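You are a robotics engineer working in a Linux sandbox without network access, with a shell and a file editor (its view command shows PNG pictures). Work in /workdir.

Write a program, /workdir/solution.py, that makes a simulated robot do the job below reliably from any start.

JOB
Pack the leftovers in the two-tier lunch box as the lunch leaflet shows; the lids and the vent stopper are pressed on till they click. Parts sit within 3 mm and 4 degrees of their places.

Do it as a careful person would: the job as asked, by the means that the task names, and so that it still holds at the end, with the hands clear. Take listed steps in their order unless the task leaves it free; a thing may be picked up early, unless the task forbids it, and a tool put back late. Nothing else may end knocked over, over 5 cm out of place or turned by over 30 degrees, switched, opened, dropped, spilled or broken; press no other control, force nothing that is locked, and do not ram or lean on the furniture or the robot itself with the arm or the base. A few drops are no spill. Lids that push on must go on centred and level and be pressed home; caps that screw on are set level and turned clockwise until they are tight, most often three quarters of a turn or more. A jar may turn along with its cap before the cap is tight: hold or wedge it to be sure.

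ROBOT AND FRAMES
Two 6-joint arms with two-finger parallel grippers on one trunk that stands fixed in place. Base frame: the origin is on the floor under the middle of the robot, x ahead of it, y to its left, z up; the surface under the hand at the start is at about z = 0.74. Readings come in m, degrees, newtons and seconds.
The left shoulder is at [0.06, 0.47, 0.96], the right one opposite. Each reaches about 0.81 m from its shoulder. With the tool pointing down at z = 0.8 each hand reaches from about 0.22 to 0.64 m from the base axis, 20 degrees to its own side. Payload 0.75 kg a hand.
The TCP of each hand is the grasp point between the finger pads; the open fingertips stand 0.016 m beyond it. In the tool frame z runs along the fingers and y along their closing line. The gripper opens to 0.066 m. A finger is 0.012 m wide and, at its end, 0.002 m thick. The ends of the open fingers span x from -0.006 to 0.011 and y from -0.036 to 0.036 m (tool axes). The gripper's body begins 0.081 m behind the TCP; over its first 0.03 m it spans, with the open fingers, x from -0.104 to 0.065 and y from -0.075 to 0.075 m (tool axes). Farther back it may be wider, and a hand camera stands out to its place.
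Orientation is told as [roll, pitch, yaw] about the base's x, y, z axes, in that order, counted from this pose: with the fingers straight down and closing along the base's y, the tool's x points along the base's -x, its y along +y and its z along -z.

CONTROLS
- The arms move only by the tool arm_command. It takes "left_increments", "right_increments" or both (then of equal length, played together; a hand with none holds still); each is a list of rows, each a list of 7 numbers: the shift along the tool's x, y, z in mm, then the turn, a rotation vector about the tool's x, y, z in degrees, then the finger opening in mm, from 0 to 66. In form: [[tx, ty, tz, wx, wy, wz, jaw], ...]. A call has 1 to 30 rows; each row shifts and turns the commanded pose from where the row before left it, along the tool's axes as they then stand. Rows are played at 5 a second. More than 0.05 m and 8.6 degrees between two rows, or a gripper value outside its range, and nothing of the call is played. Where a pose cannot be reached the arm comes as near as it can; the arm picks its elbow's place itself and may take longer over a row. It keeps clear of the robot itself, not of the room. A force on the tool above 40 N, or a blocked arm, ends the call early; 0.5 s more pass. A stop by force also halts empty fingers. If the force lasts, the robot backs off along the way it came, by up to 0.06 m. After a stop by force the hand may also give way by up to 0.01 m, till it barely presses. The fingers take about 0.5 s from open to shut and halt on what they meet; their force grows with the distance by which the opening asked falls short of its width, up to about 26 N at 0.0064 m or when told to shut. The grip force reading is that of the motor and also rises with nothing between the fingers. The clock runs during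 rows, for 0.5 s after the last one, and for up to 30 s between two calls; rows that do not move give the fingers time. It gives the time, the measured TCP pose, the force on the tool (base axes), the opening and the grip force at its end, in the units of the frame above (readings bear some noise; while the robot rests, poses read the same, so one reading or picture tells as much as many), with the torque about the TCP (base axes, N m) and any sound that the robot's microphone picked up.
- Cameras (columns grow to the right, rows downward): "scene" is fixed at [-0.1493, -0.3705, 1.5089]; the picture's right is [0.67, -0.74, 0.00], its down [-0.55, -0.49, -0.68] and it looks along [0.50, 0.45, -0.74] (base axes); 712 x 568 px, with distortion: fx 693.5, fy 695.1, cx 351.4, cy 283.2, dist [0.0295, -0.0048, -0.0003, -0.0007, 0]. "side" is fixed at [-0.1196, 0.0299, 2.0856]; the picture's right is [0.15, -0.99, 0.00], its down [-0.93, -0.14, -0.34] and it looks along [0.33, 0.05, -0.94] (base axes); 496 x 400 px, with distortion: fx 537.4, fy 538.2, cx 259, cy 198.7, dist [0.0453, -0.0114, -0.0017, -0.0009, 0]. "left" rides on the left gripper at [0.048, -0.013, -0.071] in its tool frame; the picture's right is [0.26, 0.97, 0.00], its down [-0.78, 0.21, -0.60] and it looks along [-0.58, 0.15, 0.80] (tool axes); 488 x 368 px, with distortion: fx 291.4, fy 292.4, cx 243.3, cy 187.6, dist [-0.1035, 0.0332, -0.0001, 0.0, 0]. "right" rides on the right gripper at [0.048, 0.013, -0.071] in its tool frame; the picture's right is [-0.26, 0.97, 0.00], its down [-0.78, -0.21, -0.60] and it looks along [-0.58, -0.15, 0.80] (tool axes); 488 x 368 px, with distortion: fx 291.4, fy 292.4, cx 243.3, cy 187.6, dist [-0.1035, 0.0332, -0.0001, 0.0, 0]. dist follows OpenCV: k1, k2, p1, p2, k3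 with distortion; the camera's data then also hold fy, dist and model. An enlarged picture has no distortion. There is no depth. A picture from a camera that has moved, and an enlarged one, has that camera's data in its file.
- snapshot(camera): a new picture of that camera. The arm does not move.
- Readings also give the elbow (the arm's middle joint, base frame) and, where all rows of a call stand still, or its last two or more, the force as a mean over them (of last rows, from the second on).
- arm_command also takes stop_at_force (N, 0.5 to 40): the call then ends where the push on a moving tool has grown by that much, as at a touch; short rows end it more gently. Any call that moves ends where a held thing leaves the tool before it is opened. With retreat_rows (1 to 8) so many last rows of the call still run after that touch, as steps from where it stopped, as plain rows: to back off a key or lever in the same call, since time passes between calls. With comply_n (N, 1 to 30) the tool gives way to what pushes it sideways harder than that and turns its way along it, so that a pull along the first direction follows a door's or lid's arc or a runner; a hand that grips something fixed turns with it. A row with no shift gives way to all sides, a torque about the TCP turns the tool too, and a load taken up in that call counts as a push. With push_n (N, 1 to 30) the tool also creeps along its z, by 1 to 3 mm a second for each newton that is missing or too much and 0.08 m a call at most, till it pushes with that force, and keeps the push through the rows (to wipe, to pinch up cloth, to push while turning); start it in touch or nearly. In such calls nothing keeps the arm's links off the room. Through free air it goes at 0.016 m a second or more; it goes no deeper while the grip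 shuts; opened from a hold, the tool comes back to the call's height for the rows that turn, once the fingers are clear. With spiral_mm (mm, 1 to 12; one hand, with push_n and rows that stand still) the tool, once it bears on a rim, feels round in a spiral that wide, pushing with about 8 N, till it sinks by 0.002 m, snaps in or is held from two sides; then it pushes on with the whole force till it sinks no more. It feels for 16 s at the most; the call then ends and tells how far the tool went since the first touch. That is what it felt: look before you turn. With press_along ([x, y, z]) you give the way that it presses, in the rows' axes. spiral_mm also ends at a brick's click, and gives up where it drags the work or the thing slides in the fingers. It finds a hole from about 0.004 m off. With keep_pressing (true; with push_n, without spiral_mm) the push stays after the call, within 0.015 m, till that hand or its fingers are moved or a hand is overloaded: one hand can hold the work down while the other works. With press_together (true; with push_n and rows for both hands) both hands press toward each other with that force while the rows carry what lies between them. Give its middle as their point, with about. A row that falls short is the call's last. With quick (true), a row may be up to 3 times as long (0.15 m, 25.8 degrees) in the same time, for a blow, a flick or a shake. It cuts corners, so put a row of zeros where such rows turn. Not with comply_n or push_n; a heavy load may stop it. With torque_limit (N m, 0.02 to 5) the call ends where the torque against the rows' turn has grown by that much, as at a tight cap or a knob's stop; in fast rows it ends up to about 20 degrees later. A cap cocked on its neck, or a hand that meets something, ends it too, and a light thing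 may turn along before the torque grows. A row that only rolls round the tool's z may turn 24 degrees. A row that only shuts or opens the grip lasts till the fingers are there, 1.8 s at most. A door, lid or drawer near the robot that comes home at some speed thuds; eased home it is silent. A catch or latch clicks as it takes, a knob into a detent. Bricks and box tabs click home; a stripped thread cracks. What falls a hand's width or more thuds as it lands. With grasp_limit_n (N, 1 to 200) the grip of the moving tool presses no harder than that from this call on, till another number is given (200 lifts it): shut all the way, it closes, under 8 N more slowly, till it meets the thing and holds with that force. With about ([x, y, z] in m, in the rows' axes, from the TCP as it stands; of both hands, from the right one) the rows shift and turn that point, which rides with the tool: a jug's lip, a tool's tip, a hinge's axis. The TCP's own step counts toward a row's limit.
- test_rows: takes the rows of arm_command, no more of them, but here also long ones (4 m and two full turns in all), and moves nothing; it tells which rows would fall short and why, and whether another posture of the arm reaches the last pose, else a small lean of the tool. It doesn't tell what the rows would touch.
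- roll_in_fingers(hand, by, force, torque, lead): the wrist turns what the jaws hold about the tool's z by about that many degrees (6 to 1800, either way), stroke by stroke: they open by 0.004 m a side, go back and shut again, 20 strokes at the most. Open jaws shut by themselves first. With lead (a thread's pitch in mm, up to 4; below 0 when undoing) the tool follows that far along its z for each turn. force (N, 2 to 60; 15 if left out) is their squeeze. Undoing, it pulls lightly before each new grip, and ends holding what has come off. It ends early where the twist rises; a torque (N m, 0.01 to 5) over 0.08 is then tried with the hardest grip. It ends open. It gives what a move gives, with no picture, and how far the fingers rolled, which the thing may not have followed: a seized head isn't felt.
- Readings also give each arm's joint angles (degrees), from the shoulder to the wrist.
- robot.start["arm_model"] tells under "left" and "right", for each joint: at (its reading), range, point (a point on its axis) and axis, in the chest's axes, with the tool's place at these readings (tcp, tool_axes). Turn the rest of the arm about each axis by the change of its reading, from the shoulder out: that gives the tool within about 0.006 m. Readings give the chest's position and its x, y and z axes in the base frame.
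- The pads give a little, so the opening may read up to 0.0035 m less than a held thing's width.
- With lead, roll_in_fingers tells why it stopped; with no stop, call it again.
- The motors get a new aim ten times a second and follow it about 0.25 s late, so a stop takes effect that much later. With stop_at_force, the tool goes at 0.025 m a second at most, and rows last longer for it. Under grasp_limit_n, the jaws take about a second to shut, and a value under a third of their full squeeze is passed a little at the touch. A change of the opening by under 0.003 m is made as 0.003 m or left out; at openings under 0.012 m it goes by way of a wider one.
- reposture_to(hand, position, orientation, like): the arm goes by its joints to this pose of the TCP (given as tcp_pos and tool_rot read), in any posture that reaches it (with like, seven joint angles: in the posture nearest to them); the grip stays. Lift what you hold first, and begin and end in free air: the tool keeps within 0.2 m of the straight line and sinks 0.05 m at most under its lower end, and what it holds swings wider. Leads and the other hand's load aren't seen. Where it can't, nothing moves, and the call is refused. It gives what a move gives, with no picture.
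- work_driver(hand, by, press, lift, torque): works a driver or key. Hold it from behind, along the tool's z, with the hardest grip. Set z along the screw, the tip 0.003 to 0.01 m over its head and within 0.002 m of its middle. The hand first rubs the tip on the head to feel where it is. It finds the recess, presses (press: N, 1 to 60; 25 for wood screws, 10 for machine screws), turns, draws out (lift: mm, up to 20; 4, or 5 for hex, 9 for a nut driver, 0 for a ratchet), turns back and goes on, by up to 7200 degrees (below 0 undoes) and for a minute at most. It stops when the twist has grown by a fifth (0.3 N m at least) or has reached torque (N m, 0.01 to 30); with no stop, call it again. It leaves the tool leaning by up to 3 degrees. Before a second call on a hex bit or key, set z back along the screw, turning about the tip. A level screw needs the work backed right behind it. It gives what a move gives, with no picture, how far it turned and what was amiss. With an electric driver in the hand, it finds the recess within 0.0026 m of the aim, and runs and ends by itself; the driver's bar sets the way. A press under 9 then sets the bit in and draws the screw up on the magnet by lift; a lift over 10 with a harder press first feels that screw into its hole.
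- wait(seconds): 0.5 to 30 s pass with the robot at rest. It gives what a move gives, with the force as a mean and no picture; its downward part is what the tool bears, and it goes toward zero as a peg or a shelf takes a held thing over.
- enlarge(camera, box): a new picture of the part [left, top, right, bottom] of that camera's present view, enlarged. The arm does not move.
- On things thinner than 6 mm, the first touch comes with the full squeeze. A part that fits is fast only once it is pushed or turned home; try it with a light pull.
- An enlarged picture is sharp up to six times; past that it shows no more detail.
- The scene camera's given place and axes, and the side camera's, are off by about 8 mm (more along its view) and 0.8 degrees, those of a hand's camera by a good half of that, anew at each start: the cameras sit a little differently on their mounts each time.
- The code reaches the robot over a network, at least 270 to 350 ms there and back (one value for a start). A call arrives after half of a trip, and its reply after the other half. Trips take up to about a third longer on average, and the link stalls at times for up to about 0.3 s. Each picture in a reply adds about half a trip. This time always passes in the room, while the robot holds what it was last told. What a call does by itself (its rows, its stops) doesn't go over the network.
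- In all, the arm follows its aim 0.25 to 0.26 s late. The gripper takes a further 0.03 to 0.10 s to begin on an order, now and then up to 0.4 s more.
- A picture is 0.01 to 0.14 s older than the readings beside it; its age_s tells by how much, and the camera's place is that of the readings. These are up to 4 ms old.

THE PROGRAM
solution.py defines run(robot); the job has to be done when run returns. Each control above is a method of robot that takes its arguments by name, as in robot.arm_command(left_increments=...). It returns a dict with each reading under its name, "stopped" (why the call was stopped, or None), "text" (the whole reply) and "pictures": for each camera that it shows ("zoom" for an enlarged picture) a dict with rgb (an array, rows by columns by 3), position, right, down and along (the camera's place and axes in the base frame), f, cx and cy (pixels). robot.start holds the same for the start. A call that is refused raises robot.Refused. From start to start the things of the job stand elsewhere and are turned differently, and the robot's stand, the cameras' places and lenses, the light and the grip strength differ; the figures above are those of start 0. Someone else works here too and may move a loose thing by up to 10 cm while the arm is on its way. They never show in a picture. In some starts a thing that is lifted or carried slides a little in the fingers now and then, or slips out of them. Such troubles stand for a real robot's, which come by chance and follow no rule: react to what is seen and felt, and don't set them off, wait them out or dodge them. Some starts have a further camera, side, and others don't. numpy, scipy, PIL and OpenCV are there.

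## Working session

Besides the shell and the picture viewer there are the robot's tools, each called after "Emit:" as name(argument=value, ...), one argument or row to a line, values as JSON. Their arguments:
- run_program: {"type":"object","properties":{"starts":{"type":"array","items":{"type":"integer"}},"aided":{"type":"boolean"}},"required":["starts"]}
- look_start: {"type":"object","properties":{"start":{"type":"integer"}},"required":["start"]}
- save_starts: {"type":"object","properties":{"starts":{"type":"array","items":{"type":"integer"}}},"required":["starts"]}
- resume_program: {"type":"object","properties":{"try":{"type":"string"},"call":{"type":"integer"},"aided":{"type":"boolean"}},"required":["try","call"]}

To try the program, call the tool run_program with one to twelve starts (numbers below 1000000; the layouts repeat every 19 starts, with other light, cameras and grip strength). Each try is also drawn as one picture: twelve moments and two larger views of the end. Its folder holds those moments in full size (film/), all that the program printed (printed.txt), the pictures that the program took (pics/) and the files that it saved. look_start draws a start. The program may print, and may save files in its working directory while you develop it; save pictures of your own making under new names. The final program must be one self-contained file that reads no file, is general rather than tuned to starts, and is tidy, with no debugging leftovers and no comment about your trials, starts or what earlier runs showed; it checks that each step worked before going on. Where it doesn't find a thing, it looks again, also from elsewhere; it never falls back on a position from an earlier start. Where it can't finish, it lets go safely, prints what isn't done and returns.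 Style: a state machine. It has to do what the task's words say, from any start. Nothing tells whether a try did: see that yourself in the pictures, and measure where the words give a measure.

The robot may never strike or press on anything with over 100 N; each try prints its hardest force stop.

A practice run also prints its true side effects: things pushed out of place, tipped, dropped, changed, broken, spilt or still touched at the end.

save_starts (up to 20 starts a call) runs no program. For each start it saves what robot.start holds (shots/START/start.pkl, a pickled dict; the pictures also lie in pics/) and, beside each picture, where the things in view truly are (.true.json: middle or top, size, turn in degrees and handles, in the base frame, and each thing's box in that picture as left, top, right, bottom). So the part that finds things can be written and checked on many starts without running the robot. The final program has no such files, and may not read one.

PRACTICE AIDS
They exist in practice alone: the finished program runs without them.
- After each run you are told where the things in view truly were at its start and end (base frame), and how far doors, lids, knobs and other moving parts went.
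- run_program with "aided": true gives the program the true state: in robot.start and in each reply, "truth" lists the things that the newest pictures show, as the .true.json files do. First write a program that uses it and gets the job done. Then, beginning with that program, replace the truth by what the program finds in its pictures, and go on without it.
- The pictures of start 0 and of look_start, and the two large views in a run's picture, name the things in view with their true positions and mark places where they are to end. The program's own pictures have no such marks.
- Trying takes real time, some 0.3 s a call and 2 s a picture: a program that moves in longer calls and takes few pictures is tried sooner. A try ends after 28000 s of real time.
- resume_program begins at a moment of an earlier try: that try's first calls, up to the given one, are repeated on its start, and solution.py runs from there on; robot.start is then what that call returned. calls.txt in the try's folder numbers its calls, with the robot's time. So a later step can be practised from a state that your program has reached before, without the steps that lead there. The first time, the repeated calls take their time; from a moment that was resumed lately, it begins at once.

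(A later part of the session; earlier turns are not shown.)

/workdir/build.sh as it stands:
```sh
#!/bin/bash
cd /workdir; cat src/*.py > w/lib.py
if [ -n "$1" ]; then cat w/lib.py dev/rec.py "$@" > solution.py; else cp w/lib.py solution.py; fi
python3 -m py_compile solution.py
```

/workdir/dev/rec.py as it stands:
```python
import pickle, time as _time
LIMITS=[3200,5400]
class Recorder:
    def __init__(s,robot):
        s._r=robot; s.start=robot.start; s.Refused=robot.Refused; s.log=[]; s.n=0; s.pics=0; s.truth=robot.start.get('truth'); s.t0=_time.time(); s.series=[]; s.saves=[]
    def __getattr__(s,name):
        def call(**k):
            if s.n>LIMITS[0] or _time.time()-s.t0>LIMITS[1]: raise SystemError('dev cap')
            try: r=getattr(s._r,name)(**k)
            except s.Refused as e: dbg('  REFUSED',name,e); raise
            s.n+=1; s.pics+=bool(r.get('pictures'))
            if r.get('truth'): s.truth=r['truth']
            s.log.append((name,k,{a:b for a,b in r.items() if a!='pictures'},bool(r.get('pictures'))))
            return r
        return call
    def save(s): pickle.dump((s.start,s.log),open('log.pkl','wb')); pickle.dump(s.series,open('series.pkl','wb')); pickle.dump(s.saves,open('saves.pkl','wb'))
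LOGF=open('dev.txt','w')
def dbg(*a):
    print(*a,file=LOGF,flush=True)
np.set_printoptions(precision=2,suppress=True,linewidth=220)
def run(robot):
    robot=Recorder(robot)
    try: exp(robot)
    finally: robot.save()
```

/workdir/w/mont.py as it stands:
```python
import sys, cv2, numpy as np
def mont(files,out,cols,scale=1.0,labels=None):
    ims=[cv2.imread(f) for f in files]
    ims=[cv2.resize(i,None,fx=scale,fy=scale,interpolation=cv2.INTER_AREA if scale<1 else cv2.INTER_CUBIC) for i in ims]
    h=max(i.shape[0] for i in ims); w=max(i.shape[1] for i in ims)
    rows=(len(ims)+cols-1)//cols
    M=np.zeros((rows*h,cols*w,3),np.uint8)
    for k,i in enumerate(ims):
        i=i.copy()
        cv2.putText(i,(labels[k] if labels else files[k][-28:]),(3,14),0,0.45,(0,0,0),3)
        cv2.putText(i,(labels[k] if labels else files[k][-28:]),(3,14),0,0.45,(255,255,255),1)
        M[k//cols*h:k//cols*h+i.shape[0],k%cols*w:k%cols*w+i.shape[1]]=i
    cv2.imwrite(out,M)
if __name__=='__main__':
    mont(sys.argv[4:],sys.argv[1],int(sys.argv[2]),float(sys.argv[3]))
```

```bash
cd /workdir && for s in 1012 1031; do echo == $s; grep -E "RESULT|OFF|AUDIT|JAM|SETBACK|MISSES|EXC|STOPPED" runs/035_start$s/dev.txt | cut -c1-170; done
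```

```text
== 1012
  RESULT divider [ 0.3 -0.4  3.9] yaw -0.0 TRUE [-0. -1.  4.] yaw 0 tilt 0 corr 0 setb 0
  OFF chicken piece [-51.9  29.4   4. ] yaw 1.4 TRUE [-52.   29.8   4. ] yaw 1 tilt 0
  RESULT chicken piece [-50.6  30.1   4. ] yaw 0.1 TRUE [-51.   29.8   4. ] yaw 0 tilt 0 corr 1 setb 0
  RESULT chicken piece [-51.2 -30.6   4. ] yaw 2.4 TRUE [-51.1 -31.2   4. ] yaw 1 tilt 0 corr 0 setb 0
  RESULT spinach clump [-50.4  30.2  26. ] yaw 0.0 TRUE [-50.   30.8  26. ] yaw 0 tilt 0 corr 0 setb 0
  SETBACK 1 dropped spinach clump -> search call 341
  RESULT spinach clump [-51.2 -30.8  26. ] yaw 0.0 TRUE [-51.1 -31.2  26. ] yaw 0 tilt 0 corr 0 setb 1
  RESULT rice ball [51.3 30.6  4. ] yaw 0.0 TRUE [51.1 30.2  4. ] yaw 0 tilt 0 corr 0 setb 0
  OFF rice ball [ 49.8 -31.5   4. ] yaw 0.0 TRUE [ 49.9 -32.8   4. ] yaw 0 tilt 0
  RESULT rice ball [ 50.9 -30.3   4. ] yaw 0.0 TRUE [ 50.9 -31.8   4. ] yaw 0 tilt 0 corr 1 setb 0
  RESULT upper tier [-0.6 -0.8 48. ] yaw 0.0 TRUE [-0. -1. 48.] yaw 0 tilt 0 corr 0 setb 0
  RESULT divider [-0.4 -0.5 10.1] yaw 0.1 TRUE [-1.  0. 10.] yaw 0 tilt 0 corr 0 setb 0
  MISSES sauce pot 0.20 1.00 [427.13 175.81 811.87] [[0.384, -0.038, 0.757], [0.422, 0.174, 0.811]]
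  RESULT sauce pot [-51.2  30.3  10. ] yaw 0.0 TRUE [-51.   30.8  10. ] yaw 0 tilt 0 corr 0 setb 0
  RESULT sauce pot [-51.  -31.7  10. ] yaw 0.0 TRUE [-51.1 -31.2  10. ] yaw 0 tilt 0 corr 0 setb 0
  RESULT pot lid [-51.2  29.7  29. ] yaw 0.0  corr 0 setb 0
  OFF closed pot [-50.8  29.8  10.1] yaw 0.0 TRUE [-51.   30.8  10. ] yaw 0 tilt 0
  RESULT closed pot [-51.2  30.8  10. ] yaw 0.0 TRUE [-51.9  31.8  10. ] yaw 0 tilt 0 corr 1 setb 0
  RESULT pot lid [-50.5 -33.3  29. ] yaw 0.0  corr 0 setb 0
  OFF closed pot [-50.3 -33.5  10. ] yaw 0.0 TRUE [-51.2 -33.2  10. ] yaw 0 tilt 0
  OFF closed pot [-50.4 -32.5  10. ] yaw 0.0 TRUE [-51.2 -32.2  10. ] yaw 0 tilt 0
  OFF closed pot [-50.8 -32.4  10. ] yaw 0.0 TRUE [-51.2 -32.2  10. ] yaw 0 tilt 0
  RESULT closed pot [-50.7 -31.9  10. ] yaw 0.0 TRUE [-51.1 -31.2  10. ] yaw 0 tilt 0 corr 3 setb 0
  OFF fluted cup [52. 30. 10.] yaw 0.0 TRUE [52.1 30.2  9.5] yaw 0 tilt 0
  OFF fluted cup [49.6 31.1 10. ] yaw 0.0 TRUE [50.1 31.3  9.5] yaw 0 tilt 0
  RESULT fluted cup [51.7 30.3 10. ] yaw 0.0 TRUE [52.1 31.2  9.5] yaw 0 tilt 0 corr 2 setb 0
  RESULT fluted cup [ 51.1 -31.2  10. ] yaw 0.0 TRUE [ 51.  -30.8   9.5] yaw 0 tilt 0 corr 0 setb 0
  OFF plum [49.7 28.7 14. ] yaw 0.0 TRUE [50.1 29.3 14.1] yaw 0 tilt 0
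  RESULT plum [51.9 30.5 14. ] yaw 0.0 TRUE [52.1 31.2 14.1] yaw 0 tilt 0 corr 1 setb 0
  RESULT plum [ 49.7 -30.9  14. ] yaw 0.0 TRUE [ 50.  -30.8  14.1] yaw 0 tilt 0 corr 0 setb 0
  RESULT lid [-0.2 -1.  45. ] yaw 0.2  corr 0 setb 0
  RESULT vent stopper [ 0.3 -0.2 29. ] yaw 0.0  corr 0 setb 0
== 1031
  RESULT divider [0.2 0.1 3.9] yaw -0.1 TRUE [0. 0. 4.] yaw 0 tilt 0 corr 0 setb 0
  OFF chicken piece [-51.3  29.5   4. ] yaw 0.9 TRUE [-51.   29.8   4. ] yaw 1 tilt 0
  RESULT chicken piece [-51.5  30.5   4. ] yaw -0.2 TRUE [-51.   30.8   4. ] yaw 0 tilt 0 corr 1 setb 0
  OFF chicken piece [-52.1 -30.2   4. ] yaw 2.2 TRUE [-52.1 -30.2   4. ] yaw 1 tilt 0
  RESULT chicken piece [-50.3 -31.3   4. ] yaw 0.2 TRUE [-50.1 -31.3   4. ] yaw -1 tilt 0 corr 1 setb 0
  RESULT spinach clump [-50.8  31.   26. ] yaw 0.0 TRUE [-49.9  31.8  26. ] yaw 0 tilt 0 corr 0 setb 0
  RESULT spinach clump [-50.1 -31.2  26. ] yaw 0.0 TRUE [-50.1 -31.3  26. ] yaw 0 tilt 0 corr 0 setb 0
  MISSES rice ball 0.01 1.00 [281.73 -44.44 760.03] [[0.25, -0.103, 0.76], [0.289, -0.249, 0.76]]
  SETBACK 1 approach rice ball -> search call 438
  OFF rice ball [51.7 30.1  4. ] yaw 0.0 TRUE [52.1 30.2  4. ] yaw 0 tilt 0
  RESULT rice ball [51. 30.  4.] yaw 0.0 TRUE [51.1 30.2  4. ] yaw 0 tilt 0 corr 1 setb 1
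  RESULT rice ball [ 50.6 -31.6   4. ] yaw 0.0 TRUE [ 50.9 -31.8   4. ] yaw 0 tilt 0 corr 0 setb 0
  RESULT upper tier [ 0.6 -0.2 48. ] yaw 0.2 TRUE [ 0.  1. 48.] yaw 0 tilt 0 corr 0 setb 0
  RESULT divider [-0.4  0.  10.1] yaw -0.0 TRUE [ 0.  0. 10.] yaw 0 tilt 0 corr 0 setb 0
  MISSES sauce pot 0.00 1.00 [428.91 173.62 812.05] [[0.384, -0.038, 0.757], [0.422, 0.172, 0.811]]
  RESULT sauce pot [-50.8  31.   10. ] yaw 0.0 TRUE [-51.   29.8  10. ] yaw 0 tilt 0 corr 0 setb 0
  RESULT sauce pot [-50.4 -30.9  10. ] yaw 0.0 TRUE [-51.1 -30.2  10. ] yaw 0 tilt 0 corr 0 setb 0
  RESULT pot lid [-51.1  30.   29. ] yaw 0.0  corr 0 setb 0
  RESULT closed pot [-50.5  30.1  10.1] yaw 0.0 TRUE [-51.   30.8  10. ] yaw 0 tilt 0 corr 0 setb 0
  RESULT pot lid [-50.  -30.9  29. ] yaw 0.0  corr 0 setb 0
  OFF closed pot [-49.8 -30.7  10. ] yaw 0.0 TRUE [-50.1 -30.3  10. ] yaw 0 tilt 0
  OFF closed pot [-50.7 -32.3  10. ] yaw 0.0 TRUE [-51.2 -32.2  10. ] yaw 0 tilt 0
  RESULT closed pot [-50.8 -32.1  10. ] yaw 0.0 TRUE [-51.1 -31.2  10. ] yaw 0 tilt 0 corr 2 setb 0
  OFF fluted cup [50.8 29.5 10. ] yaw 0.0 TRUE [51.1 30.2  9.5] yaw 0 tilt 0
  RESULT fluted cup [51.1 31.9 10. ] yaw 0.0 TRUE [51.2 32.2  9.5] yaw 0 tilt 0 corr 1 setb 0
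  RESULT fluted cup [ 51.3 -30.9  10. ] yaw 0.0 TRUE [ 52.  -30.8   9.5] yaw 0 tilt 0 corr 0 setb 0
  RESULT plum [51.7 32.2 14. ] yaw 0.0 TRUE [52.2 32.2 14.1] yaw 0 tilt 0 corr 0 setb 0
  RESULT plum [ 50.5 -30.7  14. ] yaw 0.0 TRUE [ 51.  -30.8  14.1] yaw 0 tilt 0 corr 0 setb 0
  RESULT lid [-0.  -1.1 45. ] yaw 0.2  corr 0 setb 0
  RESULT vent stopper [ 0.5 -0.5 29. ] yaw 0.0  corr 0 setb 0
```

```bash
cd /workdir && cat w/t83.py | head -60; python3 w/t83.py runs/035_* 2>&1 | cut -c1-220 | head -80
```

```text
import sys,pickle,re,numpy as np
np.set_printoptions(precision=1,suppress=True,linewidth=220)
for run in sys.argv[1:]:
    st,log=pickle.load(open(run+'/log.pkl','rb'))
    states=[(int(m[3]),m[1],m[2]) for m in re.finditer(r'^> (\w+) (.*?) call (\d+)',open(run+'/dev.txt').read(),re.M)]
    last=None; lastn=0; out=[]
    for n,(name,k,r,p) in enumerate(log,1):
        tr=r.get('truth') if p else None
        if not tr: continue
        b=[u for u in tr if u['name']=='lower lunch box tier']
        if not b: continue
        b=np.r_[np.array(b[0]['centre'][:2])*1e3,b[0]['yaw']]
        if last is not None and np.abs(b-last).max()>.5:
            S=[s for s in states if lastn<=s[0]<n]
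            out.append('%d %s %s %s'%(n,S[-1][2][:7] if S else '',"+".join(s[1][:5] for s in S if s[1] in('grasp','set_down','press')) or ('press' if any(s[1]=='press' for s in states if s[0]<n and s[0]>=lastn-6) else '?'),np.round(b-last).astype(int).tolist()))
        last,lastn=b,n
    print(run[5:],*out,sep=' | ')
035_start1010 | 481 upper t set_d [-1, 0, 0] | 512 divider set_d [0, 1, 0] | 782 closed  press [0, -1, 0] | 1081 lid press [0, 1, 0]
035_start1012 | 67 divider set_d [-2, 0, 0] | 585 upper t set_d [0, 1, 0] | 621 divider set_d [-1, 0, 0] | 1432 lid press [0, -1, 0]
035_start1016 | 66 divider set_d [0, 0, -1] | 802 upper t set_d [-1, 0, 0] | 993 closed  press [0, -1, 0] | 1061 closed  set_d [0, 1, 0] | 1145 closed  press [0, -1, 0] | 1503 lid set_d+press [0, 1, 0]
035_start1029 | 66 divider set_d [-1, 0, 1] | 1162 lid set_d+press [0, 1, 0]
035_start1031 | 69 divider set_d [-3, 0, 0] | 1492 vent st press [0, -1, 0]
035_start1035 | 65 divider set_d [-1, 1, 0] | 769 divider set_d [0, 1, 0]
```

```bash
cd /workdir && for s in 1016 1035 1029 1010; do echo == $s; grep -E "RESULT|OFF|AUDIT|JAM|SETBACK|MISSES|EXC|STOPPED" runs/035_start$s/dev.txt | cut -c1-130; done
```

```text
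== 1016
  RESULT divider [-0.4  0.5  4. ] yaw 0.0 TRUE [-1.  0.  4.] yaw 0 tilt 0 corr 0 setb 0
  RESULT chicken piece [-50.8 -30.2   4. ] yaw 1.1 TRUE [-51.5 -30.1   4. ] yaw 1 tilt 0 corr 0 setb 0
  RESULT chicken piece [-51.9  31.2   4. ] yaw 0.9 TRUE [-52.5  31.9   4. ] yaw 0 tilt 0 corr 0 setb 0
  OFF spinach clump [-49.2 -30.5  26. ] yaw 0.0 TRUE [-49.6 -31.1  26. ] yaw 0 tilt 0
  OFF spinach clump [-52.2 -29.2  26. ] yaw 0.0 TRUE [-52.5 -29.1  26. ] yaw 0 tilt 0
  OFF spinach clump [-49.3 -30.6  26. ] yaw 0.0 TRUE [-50.6 -31.1  26. ] yaw 0 tilt 0
  RESULT spinach clump [-50.2 -29.9  26. ] yaw 0.0 TRUE [-50.5 -29.1  26. ] yaw 0 tilt 0 corr 3 setb 0
  RESULT spinach clump [-51.1  31.   26. ] yaw 0.0 TRUE [-51.5  31.9  26. ] yaw 0 tilt 0 corr 0 setb 0
  OFF rice ball [ 49.8 -31.4   4. ] yaw 0.0 TRUE [ 49.5 -30.9   4. ] yaw 0 tilt 0
  RESULT rice ball [ 50.5 -31.3   4. ] yaw 0.0 TRUE [ 50.5 -30.9   4. ] yaw 0 tilt 0 corr 1 setb 0
  RESULT rice ball [50.2 30.3  4. ] yaw 0.0 TRUE [49.6 31.1  4. ] yaw 0 tilt 0 corr 0 setb 0
  RESULT upper tier [-0.5 -0.2 47.9] yaw -0.0 TRUE [ 0.  0. 48.] yaw 0 tilt 0 corr 0 setb 0
  RESULT divider [-0.4  0.8 10. ] yaw -0.3 TRUE [-1.  0. 10.] yaw -1 tilt 0 corr 0 setb 0
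  RESULT sauce pot [-52.  -31.9  10. ] yaw 0.0 TRUE [-52.6 -32.1  10. ] yaw 0 tilt 0 corr 0 setb 0
  RESULT sauce pot [-51.5  30.2  10. ] yaw 0.0 TRUE [-52.5  29.9  10. ] yaw 0 tilt 0 corr 0 setb 0
  RESULT pot lid [-52.3 -32.7  29. ] yaw 0.0  corr 0 setb 0
  OFF closed pot [-52.4 -32.3  10. ] yaw 0.0 TRUE [-53.6 -32.1  10. ] yaw 0 tilt 0
  OFF closed pot [-52.  -31.9  10. ] yaw 0.0 TRUE [-52.6 -32.1  10. ] yaw 0 tilt 0
  RESULT closed pot [-52.  -30.9  10. ] yaw 0.0 TRUE [-52.6 -31.1  10. ] yaw 0 tilt 0 corr 2 setb 0
  RESULT pot lid [-51.7  29.9  29. ] yaw 0.0  corr 0 setb 0
  OFF closed pot [-51.6  29.3   9.9] yaw 0.0 TRUE [-51.5  28.9  10. ] yaw 0 tilt 0
  RESULT closed pot [-51.4  30.7  10. ] yaw 0.0 TRUE [-51.5  30.9  10. ] yaw 0 tilt 0 corr 1 setb 0
  RESULT fluted cup [ 50.1 -31.5  10. ] yaw 0.0 TRUE [ 49.4 -32.9   9.5] yaw 0 tilt 0 corr 0 setb 0
  OFF fluted cup [51.5 29.2 10. ] yaw 0.0 TRUE [51.5 28.1  9.5] yaw 0 tilt 0
  RESULT fluted cup [50.4 31.3 10. ] yaw 0.0 TRUE [50.6 31.1  9.5] yaw 0 tilt 0 corr 1 setb 0
  RESULT plum [ 49.6 -31.9  14. ] yaw 0.0 TRUE [ 49.4 -32.9  14.1] yaw 0 tilt 0 corr 0 setb 0
  OFF plum [50.5 29.8 13.9] yaw 0.0 TRUE [50.5 29.1 14.1] yaw 0 tilt 0
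  RESULT plum [50.5 29.8 13.9] yaw 0.0 TRUE [50.5 29.1 14.1] yaw 0 tilt 0 corr 1 setb 0
  RESULT lid [-2.3  0.5 45. ] yaw 0.1  corr 0 setb 0
  RESULT vent stopper [-0.3 -0.4 29. ] yaw 0.0  corr 0 setb 0
== 1035
  RESULT divider [0.4 0.8 3.9] yaw -0.0 TRUE [1. 1. 4.] yaw 0 tilt 0 corr 0 setb 0
  RESULT chicken piece [-51.5 -31.    4. ] yaw 1.5 TRUE [-51.1 -31.2   4. ] yaw 1 tilt 0 corr 0 setb 0
  RESULT chicken piece [-51.6  31.6   4. ] yaw 1.5 TRUE [-50.9  31.8   4. ] yaw 1 tilt 0 corr 0 setb 0
  OFF spinach clump [-50.1 -31.5  26. ] yaw 0.0 TRUE [-49.2 -32.3  26. ] yaw 0 tilt 0
  OFF spinach clump [-50.9 -29.   26. ] yaw 0.0 TRUE [-49.1 -29.3  26. ] yaw 0 tilt 0
  RESULT spinach clump [-50.6 -31.2  26. ] yaw 0.0 TRUE [-50.1 -30.3  26. ] yaw 0 tilt 0 corr 2 setb 0
  RESULT spinach clump [-51.6  31.1  26. ] yaw 0.0 TRUE [-49.9  31.8  26. ] yaw 0 tilt 0 corr 0 setb 0
  RESULT rice ball [ 50.5 -30.7   4. ] yaw 0.0 TRUE [ 52.  -29.8   4. ] yaw 0 tilt 0 corr 0 setb 0
  RESULT rice ball [50.5 30.5  4. ] yaw 0.0 TRUE [51.1 31.2  4. ] yaw 0 tilt 0 corr 0 setb 0
  RESULT upper tier [-0.   0.3 47.9] yaw 0.0 TRUE [ 1. -0. 48.] yaw 0 tilt 0 corr 0 setb 0
  RESULT divider [ 0.6  0.6 10.1] yaw 0.1 TRUE [-0. -1. 10.] yaw 0 tilt 0 corr 0 setb 0
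  RESULT sauce pot [-52.1 -30.1  10. ] yaw 0.0 TRUE [-52.1 -30.2  10. ] yaw 0 tilt 0 corr 0 setb 0
  RESULT sauce pot [-52.7  30.7  10. ] yaw 0.0 TRUE [-53.   29.9  10. ] yaw 0 tilt 0 corr 0 setb 0
  RESULT pot lid [-52.1 -30.6  29. ] yaw 0.0  corr 0 setb 0
  OFF closed pot [-52.2 -31.8   9.9] yaw 0.0 TRUE [-52.2 -32.2  10. ] yaw 0 tilt 0
  OFF closed pot [-52.7 -30.4  10. ] yaw 0.0 TRUE [-52.1 -31.2  10. ] yaw 0 tilt 0
  RESULT closed pot [-52.2 -31.   10. ] yaw 0.0 TRUE [-52.1 -31.2  10. ] yaw 0 tilt 0 corr 2 setb 0
  RESULT pot lid [-53.2  31.5  29. ] yaw 0.0  corr 0 setb 0
  OFF closed pot [-53.7  31.6   9.9] yaw 0.0 TRUE [-54.   30.9  10. ] yaw 0 tilt 0
  RESULT closed pot [-51.4  30.8  10. ] yaw 0.0 TRUE [-51.   29.8  10. ] yaw 0 tilt 0 corr 1 setb 0
  RESULT fluted cup [ 50.5 -31.8  10. ] yaw 0.0 TRUE [ 50.9 -32.8   9.5] yaw 0 tilt 0 corr 0 setb 0
  RESULT fluted cup [51.  30.4 10. ] yaw 0.0 TRUE [51.1 30.2  9.5] yaw 0 tilt 0 corr 0 setb 0
  RESULT plum [ 50.9 -31.4  14. ] yaw 0.0 TRUE [ 50.9 -31.8  14.1] yaw 0 tilt 0 corr 0 setb 0
  RESULT plum [51.5 30.4 14. ] yaw 0.0 TRUE [51.1 30.2 14.1] yaw 0 tilt 0 corr 0 setb 0
  RESULT lid [-1.   0.2 45. ] yaw 0.2  corr 0 setb 0
  SETBACK 1 approach vent stopper -> plan call 1450
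  SETBACK 2 approach vent stopper -> plan call 1478
  RESULT vent stopper [-0.5 -0.3 29. ] yaw 0.0  corr 0 setb 2
== 1029
  RESULT divider [ 1.7 -0.5  3.9] yaw 0.5 TRUE [ 0. -1.  4.] yaw 0 tilt 0 corr 0 setb 0
  OFF chicken piece [-51.9  28.8   4. ] yaw 1.3 TRUE [-52.  29.   4.] yaw 1 tilt 0
  OFF chicken piece [-50.8  29.9   4. ] yaw 1.6 TRUE [-51.  31.   4.] yaw 2 tilt 0
  RESULT chicken piece [-50.6  31.9   4. ] yaw 0.4 TRUE [-51.  33.   4.] yaw 1 tilt 0 corr 2 setb 0
  RESULT chicken piece [-51.9 -31.    4. ] yaw 2.0 TRUE [-52. -31.   4.] yaw 1 tilt 0 corr 0 setb 0
  RESULT spinach clump [-50.1  30.8  26. ] yaw 0.0 TRUE [-50.  32.  26.] yaw 0 tilt 0 corr 0 setb 0
  RESULT spinach clump [-51.2 -31.2  26. ] yaw 0.0 TRUE [-51. -31.  26.] yaw 0 tilt 0 corr 0 setb 0
  OFF rice ball [49.8 30.5  4. ] yaw 0.0 TRUE [49. 30.  4.] yaw 0 tilt 0
  RESULT rice ball [51.3 30.3  4. ] yaw 0.0 TRUE [51. 30.  4.] yaw 0 tilt 0 corr 1 setb 0
  RESULT rice ball [ 50.  -31.1   4. ] yaw 0.0 TRUE [ 49. -32.   4.] yaw 0 tilt 0 corr 0 setb 0
  OFF upper tier [ 3.6  1.  48.3] yaw -3.0 TRUE [ 1. -1. 54.] yaw -3 tilt 0
  RESULT upper tier [ 1.2  0.6 47.9] yaw -0.1 TRUE [ 0.  0. 48.] yaw 0 tilt 0 corr 1 setb 0
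  RESULT divider [-0.7  0.1 10. ] yaw -0.1 TRUE [ 0. -1. 10.] yaw 0 tilt 0 corr 0 setb 0
  MISSES sauce pot 0.00 1.00 [434.66 193.31 811.18] [[0.433, 0.192, 0.811], [0.434, -0.106, 0.757]]
  RESULT sauce pot [-51.5  31.1  10. ] yaw 0.0 TRUE [-51.  31.  10.] yaw 0 tilt 0 corr 0 setb 0
  RESULT sauce pot [-51.3 -31.7  10. ] yaw 0.0 TRUE [-51. -32.  10.] yaw 0 tilt 0 corr 0 setb 0
  RESULT pot lid [-52.4  29.   29. ] yaw 0.0  corr 0 setb 0
  OFF closed pot [-52.2  29.4  10.1] yaw 0.0 TRUE [-52.  29.  10.] yaw 0 tilt 0
  OFF closed pot [-51.7  29.3  10. ] yaw 0.0 TRUE [-51.  29.  10.] yaw 0 tilt 0
  RESULT closed pot [-51.6  30.5  10. ] yaw 0.0 TRUE [-51.  31.  10.] yaw 0 tilt 0 corr 2 setb 0
  RESULT pot lid [-51.3 -32.6  29. ] yaw 0.0  corr 0 setb 0
  OFF closed pot [-51.8 -32.9  10. ] yaw 0.0 TRUE [-52. -33.  10.] yaw 0 tilt 0
  RESULT closed pot [-51.1 -31.9  10. ] yaw 0.0 TRUE [-51. -32.  10.] yaw 0 tilt 0 corr 1 setb 0
  RESULT fluted cup [50.4 30.6 10. ] yaw 0.0 TRUE [51.  30.   9.5] yaw 0 tilt 0 corr 0 setb 0
  RESULT fluted cup [ 50.5 -30.   10. ] yaw 0.0 TRUE [ 51.  -30.    9.5] yaw 0 tilt 0 corr 0 setb 0
  OFF plum [53.2 29.6 14. ] yaw 0.0 TRUE [54.  29.  14.1] yaw 0 tilt 0
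  OFF plum [49.9 32.5 14. ] yaw 0.0 TRUE [50.  32.  14.1] yaw 0 tilt 0
  RESULT plum [50.8 31.  14. ] yaw 0.0 TRUE [51.  31.  14.1] yaw 0 tilt 0 corr 2 setb 0
  RESULT plum [ 50.9 -30.1  14. ] yaw 0.0 TRUE [ 51.  -31.   14.1] yaw 0 tilt 0 corr 0 setb 0
  RESULT lid [-1.  -1.6 45. ] yaw 0.2  corr 0 setb 0
  RESULT vent stopper [-0.2  0.2 29. ] yaw 0.0  corr 0 setb 0
== 1010
  RESULT divider [0.9 0.8 3.8] yaw 0.1 TRUE [-1. -0.  4.] yaw 0 tilt 0 corr 0 setb 0
  OFF chicken piece [-51.8  29.8   4. ] yaw 1.0 TRUE [-52.5  29.1   4. ] yaw 2 tilt 0
  RESULT chicken piece [-51.5  30.7   4. ] yaw 0.1 TRUE [-52.5  30.1   4. ] yaw 1 tilt 0 corr 1 setb 0
  OFF chicken piece [-51.5 -29.    4. ] yaw 2.3 TRUE [-51.5 -29.9   4. ] yaw 1 tilt 0
  OFF chicken piece [-51.3 -32.4   4. ] yaw 0.2 TRUE [-51.4 -32.9   4. ] yaw -1 tilt 0
  RESULT chicken piece [-50.9 -31.1   4. ] yaw 0.3 TRUE [-51.5 -31.9   4. ] yaw -1 tilt 0 corr 2 setb 0
  RESULT spinach clump [-51.3  29.8  26. ] yaw 0.0 TRUE [-51.5  30.1  26. ] yaw 0 tilt 0 corr 0 setb 0
  OFF spinach clump [-52.1 -29.5  26. ] yaw 0.0 TRUE [-51.5 -30.9  26. ] yaw 0 tilt 0
  RESULT spinach clump [-50.5 -30.9  26. ] yaw 0.0 TRUE [-51.5 -31.9  26. ] yaw 0 tilt 0 corr 1 setb 0
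  OFF rice ball [50.1 29.7  4. ] yaw 0.0 TRUE [49.5 29.9  4. ] yaw 0 tilt 0
  RESULT rice ball [51.9 31.2  4. ] yaw 0.0 TRUE [50.5 30.9  4. ] yaw 0 tilt 0 corr 1 setb 0
  RESULT rice ball [ 50.6 -30.9   4. ] yaw 0.0 TRUE [ 49.6 -31.1   4. ] yaw 0 tilt 0 corr 0 setb 0
  RESULT upper tier [ 0.6 -0.4 48. ] yaw 0.1 TRUE [ 0.  0. 48.] yaw 0 tilt 0 corr 0 setb 0
  RESULT divider [-0.2  0.8 10.1] yaw 0.2 TRUE [ 0.  0. 10.] yaw 1 tilt 0 corr 0 setb 0
  MISSES sauce pot 0.00 0.91 [434.16 193.07 811.46] [[0.433, 0.191, 0.811], [0.434, -0.106, 0.757]]
  RESULT sauce pot [-50.4  31.4  10. ] yaw 0.0 TRUE [-50.6  31.1  10. ] yaw 0 tilt 0 corr 0 setb 0
  RESULT sauce pot [-51.2 -31.4  10. ] yaw 0.0 TRUE [-50.5 -30.9  10. ] yaw 0 tilt 0 corr 0 setb 0
  RESULT pot lid [-50.8  30.1  29. ] yaw 0.0  corr 0 setb 0
  RESULT closed pot [-50.7  30.2  10.1] yaw 0.0 TRUE [-50.5  30.1  10. ] yaw 0 tilt 0 corr 0 setb 0
  RESULT pot lid [-52.7 -32.2  29. ] yaw 0.0  corr 0 setb 0
  OFF closed pot [-52.5 -32.1   9.9] yaw 0.0 TRUE [-52.5 -31.9  10. ] yaw 0 tilt 0
  RESULT closed pot [-51.6 -31.6  10. ] yaw 0.0 TRUE [-51.5 -31.9  10. ] yaw 0 tilt 0 corr 1 setb 0
  RESULT fluted cup [50.4 30.6 10. ] yaw 0.0 TRUE [50.5 31.9  9.5] yaw 0 tilt 0 corr 0 setb 0
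  RESULT fluted cup [ 50.3 -30.4  10. ] yaw 0.0 TRUE [ 51.5 -30.1   9.5] yaw 0 tilt 0 corr 0 setb 0
  RESULT plum [50.3 31.3 14. ] yaw 0.0 TRUE [50.5 31.9 14.1] yaw 0 tilt 0 corr 0 setb 0
  RESULT plum [ 50.9 -31.   14. ] yaw 0.0 TRUE [ 51.5 -30.1  14.1] yaw 0 tilt 0 corr 0 setb 0
  RESULT lid [-1.4  0.1 45. ] yaw 0.2  corr 0 setb 0
  RESULT vent stopper [ 0.3  0.1 29. ] yaw 0.0  corr 0 setb 0
```

```bash
cd /workdir && awk '/RESULT lid/{f=1} f' runs/035_start1035/dev.txt | cut -c1-170 | head -90; ls runs/035_start1035/ov | tail -30 | tr '\n' ' '
```

```text
  RESULT lid [-1.   0.2 45. ] yaw 0.2  corr 0 setb 0
> search vent stopper call 1413 t=2074
  look 1419 cal (0.0 0.0 0.0|0.0 0.0 0.0) box (0.0 0.0 0.0|0.0 0.0 0.0)  +0
  look 1421 cal (0.0 0.0 0.0|0.0 0.0 0.0) box (0.0 0.0 0.0|0.0 0.0 0.0)  +0
  look 1423 cal (0.0 0.0 0.0|0.0 0.0 0.0) box (0.0 0.0 0.0|0.0 0.0 0.0)  +0
> plan vent stopper call 1423 t=2087
  leg right relay cost 4.3 pick [-0.   10.    5.19] place [267.94 -71.94 769.11] [ 0.   10.    3.23] open 35 cpu 1.6
> approach vent stopper call 1446 t=2098
  look 1448 cal (-0.0 -0.0 0.1|-0.0 0.0 -0.0) box (0.0 0.0 0.0|0.0 0.0 0.0) ven:24/24 +0
  look 1450 cal (0.6 0.5 0.2|0.1 -0.2 -0.0) box (0.0 0.0 0.0|0.0 0.0 0.0) ven:36/42 +0
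  SETBACK 1 approach vent stopper -> plan call 1450
> plan vent stopper call 1450 t=2103
  leg right relay cost 23.0 pick [  0.   -44.   156.83] place [ 262.88 -291.69  761.95] [  0.    46.   -83.17] open 35 cpu 2.3
> approach vent stopper call 1473 t=2113
  look 1476 cal (1.4 -0.2 -0.4|-0.1 -0.4 -0.0) box (0.0 0.0 0.0|0.0 0.0 0.0) ven:21/26 +0
  look 1478 cal (-0.5 0.0 -2.1|-0.1 0.2 -0.3) box (0.0 0.0 0.0|0.0 0.0 0.0) ven:30/42 +0
  SETBACK 2 approach vent stopper -> plan call 1478
> plan vent stopper call 1478 t=2121
  leg right relay cost 5.1 pick [  0.   -10.   173.13] place [260.5  -71.17 770.5 ] [  0.   -10.   138.23] open 35 cpu 1.5
> approach vent stopper call 1500 t=2132
  look 1502 cal (-0.6 0.3 0.2|0.1 0.1 -0.0) box (0.0 0.0 0.0|0.0 0.0 0.0) ven:25/25 +0
  look 1504 cal (-0.7 0.2 0.3|0.0 0.2 -0.1) box (0.0 0.0 0.0|0.0 0.0 0.0) ven:41/43 +0
> grasp vent stopper call 1504 t=2139
  settle 1506 (-0.2 0.2 -0.6|-0.1 0.1 0.2) F [ 1.9  0.4 -1.5]
  settle 1508 (-0.5 0.3 -0.5|0.1 0.1 0.1) F [ 2.1  1.4 -2.7]
  gap 19.8 (0.4 0.0 -0.5|0.0 0.0 0.0)
> carry vent stopper call 1510 t=2147
  load q0.87 seen0.60 (0.8 -0.2 -0.5|-0.0 -0.0 -0.0) gap 19.8
  look 1512 cal (0.0 0.0 0.0|0.0 0.0 0.0) box (0.0 0.0 0.0|0.0 0.0 0.0)  +0
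  load q0.55 seen0.60 (0.7 -0.3 0.1|-0.0 -0.0 -0.0) gap 19.8
  look 1514 cal (0.0 0.0 0.0|0.0 0.0 0.0) box (0.0 0.0 0.0|0.0 0.0 0.0)  +0
> set_down vent stopper call 1514 t=2155
  settle 1517 (0.2 0.4 0.4|0.1 -0.0 0.2) F [-0.1  1.9 -0.9]
  lower 1518 entry 2 (0.0 0.2 -0.2|0.0 0.1 -0.1) F [ 1.1  2.5 -1. ]
> release vent stopper call 1518 t=2163
> plan vent stopper call 1521 t=2166
  leg left last cost 0.8 pick [   0.    -10.   -101.77] place [384.42 110.75 890.29] [  0.   -10.   -41.77] open 35 cpu 0.4
> preview vent stopper call 1525 t=2170
  look 1527 cal (-0.7 -0.1 -0.8|-0.0 0.2 0.0) box (0.4 -0.3 0.0|0.0 0.0 -0.0) lid:123/123 +0
  look 1529 cal (-0.9 0.1 -0.8|0.0 0.2 0.1) box (0.3 -0.2 0.0|0.0 -0.0 0.0) lid:115/127 +0
> approach vent stopper call 1529 t=2175
  look 1531 cal (0.0 0.2 -0.1|0.0 0.0 0.0) box (0.0 0.0 0.0|0.0 0.0 0.0) ven:24/24 +0
  look 1533 cal (0.2 -0.1 0.2|-0.0 -0.1 -0.0) box (0.0 0.0 0.0|0.0 0.0 0.0) ven:41/41 +0
> grasp vent stopper call 1533 t=2181
  settle 1537 (-0.3 0.6 -1.5|0.2 0.1 -0.2) F [ 1.1 -2.  -0.8]
  settle 1541 (0.5 -0.5 1.2|-0.1 0.1 -0.2) F [-1.2  2.8 -1.2]
  gap 19.3 (1.0 0.0 1.4|0.0 0.0 0.0)
> carry vent stopper call 1543 t=2193
  load q0.96 seen0.57 (0.6 0.4 0.0|-0.0 0.0 0.0) gap 19.3
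  look 1545 cal (-1.0 -0.0 -1.0|0.0 0.3 0.0) box (0.4 -0.1 0.0|-0.0 -0.0 -0.0) lid:94/95 +0
  load q1.00 seen0.57 (0.2 0.5 1.0|0.0 0.0 0.0) gap 19.8
  look 1547 cal (-1.1 0.3 -1.0|0.1 0.3 0.1) box (-0.1 0.2 0.0|-0.0 -0.0 0.0) lid:103/110 +0
> set_down vent stopper call 1547 t=2202
  settle 1550 (0.5 0.1 -0.3|0.2 -0.2 0.0) F [ 2.7 -2.3 -0.3]
  lower 1552 entry 12 (0.0 -0.5 1.5|-0.0 0.0 0.1) F [-1.8  2.   1.7]
> release vent stopper call 1552 t=2212
> press vent stopper call 1555 t=2216
  look 1557 cal (0.0 0.1 -0.6|0.1 0.0 0.0) box (0.0 0.2 0.0|-0.0 0.0 -0.2) lid:106/106 ven:24/24 +0
  look 1559 cal (-0.2 0.1 -1.4|0.1 0.0 -0.0) box (0.3 0.2 -0.0|0.0 0.0 -0.2) lid:116/116 ven:36/40 +0
  settle 1563 (-0.0 -0.2 -0.3|0.1 -0.1 -0.1) F [ 3.9 -3.3  0.9]
  lower 1564 entry 10 (0.4 -0.4 1.4|-0.1 -0.2 0.1) F [-2.1  0.9  3.2]
  push 1565 8 (0.3 -0.3 -0.1|-0.1 -0.1 0.1) z 901.8 F [ 2.5 -2.1  8.2]
  push 1566 12 (0.3 -0.0 -0.1|0.0 -0.1 0.1) z 901.7 F [ 0.6 -0.4 12.8]
  HEARD 1567 snap
  push 1567 16 (0.2 0.1 -0.8|-0.0 -0.0 0.1) z 900.9 F [-0.6  0.2 16.5]
  push 1568 20 (0.2 0.0 -0.1|-0.0 0.1 0.1) z 900.8 F [-1.8  1.7 20.7]
  push 1569 0 (-0.3 0.1 0.3|0.0 0.1 -0.0) z 901.1 F [-1.6 -0.9 -0.9]
> check vent stopper call 1571 t=2241
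  look 1574 cal (0.0 0.2 -1.2|0.1 0.1 -0.0) box (0.1 -0.1 0.0|0.0 0.0 0.1) lid:138/138 ven:24/24 +0
  look 1575 cal (0.2 0.1 -1.5|0.1 0.1 0.0) box (-0.0 -0.2 0.0|0.0 -0.0 0.1) lid:261/261 ven:35/35 +0
  others
> tick_off vent stopper call 1575 t=2248
  RESULT vent stopper [-0.5 -0.3 29. ] yaw 0.0  corr 0 setb 2
> finish  call 1575 t=2248
> report  call 1578 t=2253
1374.jpg 1376.jpg 1378.jpg 1385.jpg 1387.jpg 1396.jpg 1398.jpg 1412.jpg 1413.jpg 1419.jpg 1421.jpg 1423.jpg 1448.jpg 1450.jpg 1476.jpg 1478.jpg 1502.jpg 1504.jpg 1512.jpg 1514.jpg 1527.jpg 1529.jpg 1531.jpg 1533.jpg 1545.jpg 1547.jpg 1557.jpg 1559.jpg 1574.jpg 1575.jpg 
```

```bash
cd /workdir && python3 w/mont.py w/m1.png 2 1 runs/035_start1035/ov/{1450,1478,1504,1533}.jpg; ls w/*stem* w/t9*.py w/t10*.py 2>/dev/null; grep -l sees_stem w/*.py
```

```text
w/t10.py
w/t9.py
w/lib.py
w/sim.py
```

View /workdir/w/m1.png

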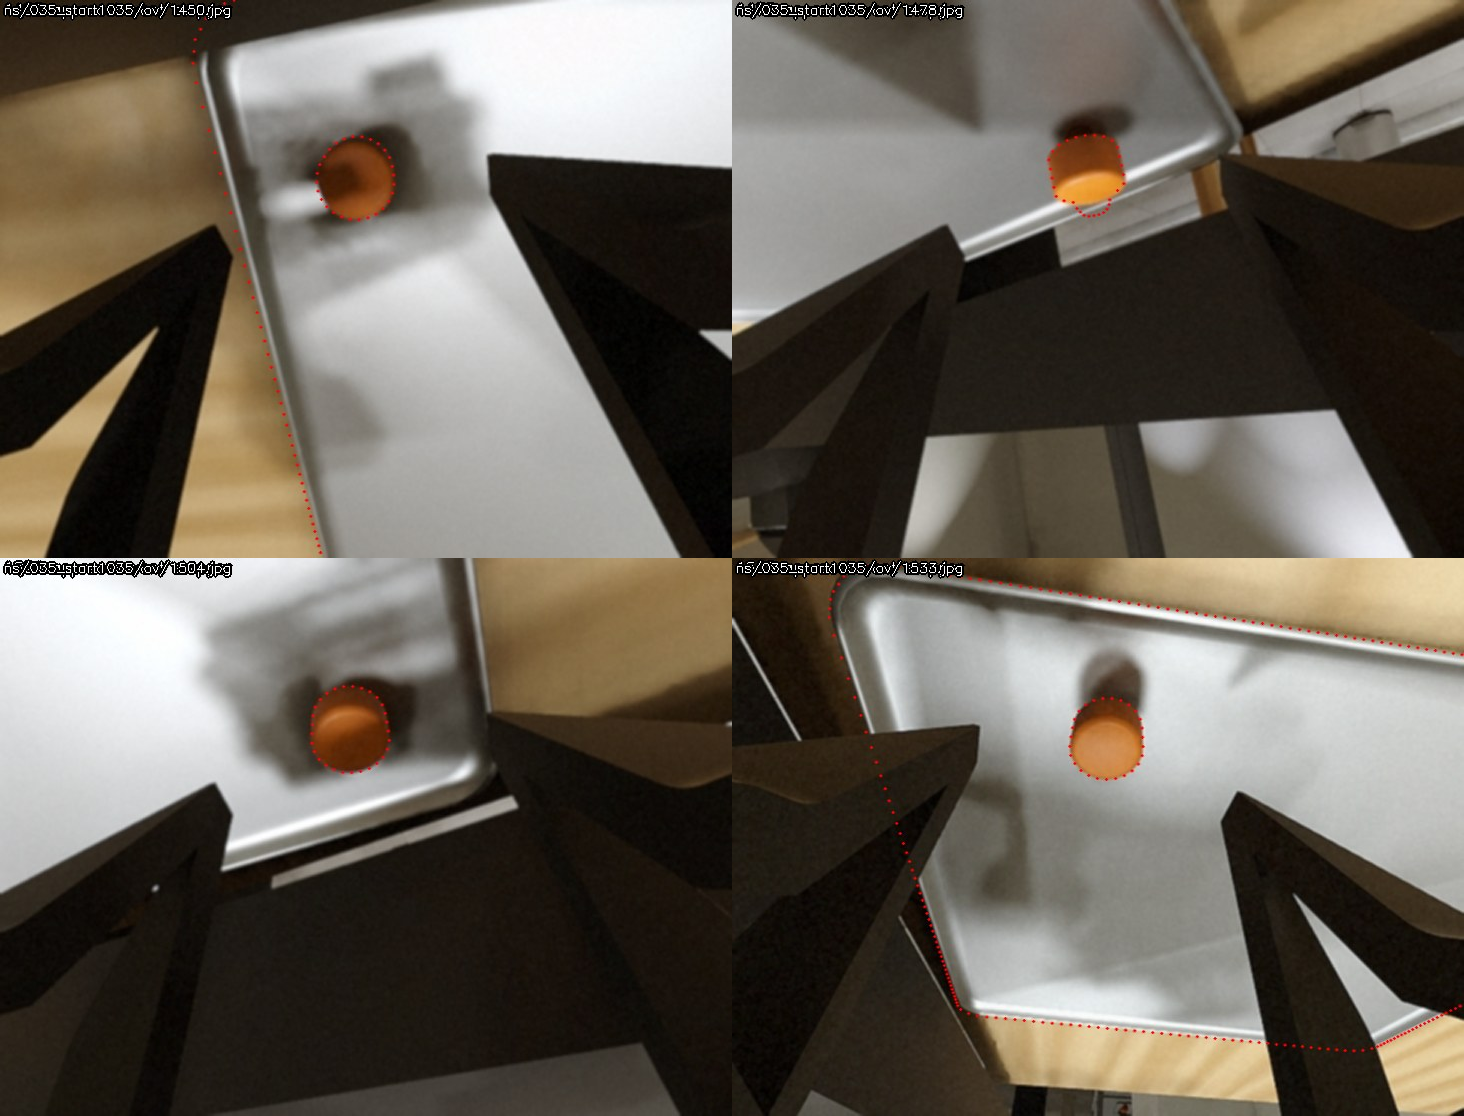

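```bash
cd /workdir && cp -r src src_ctx14a && ./build.sh && awk 'length>120' solution.py | wc -l && grep -nE "dbg|truth|open\(|pickle|start [0-9]" solution.py | head
```

```text
0
1086:    def in_the_open(self):
1536:        things = [thing for thing in self.scene.in_the_open() if thing.kind not in FIXTURES]
1580:            group = [member for member in self.scene.in_the_open() if member.packed]
1689:        return [thing for thing in self.scene.in_the_open() if thing.packed and thing.kind in LOOSE]
```

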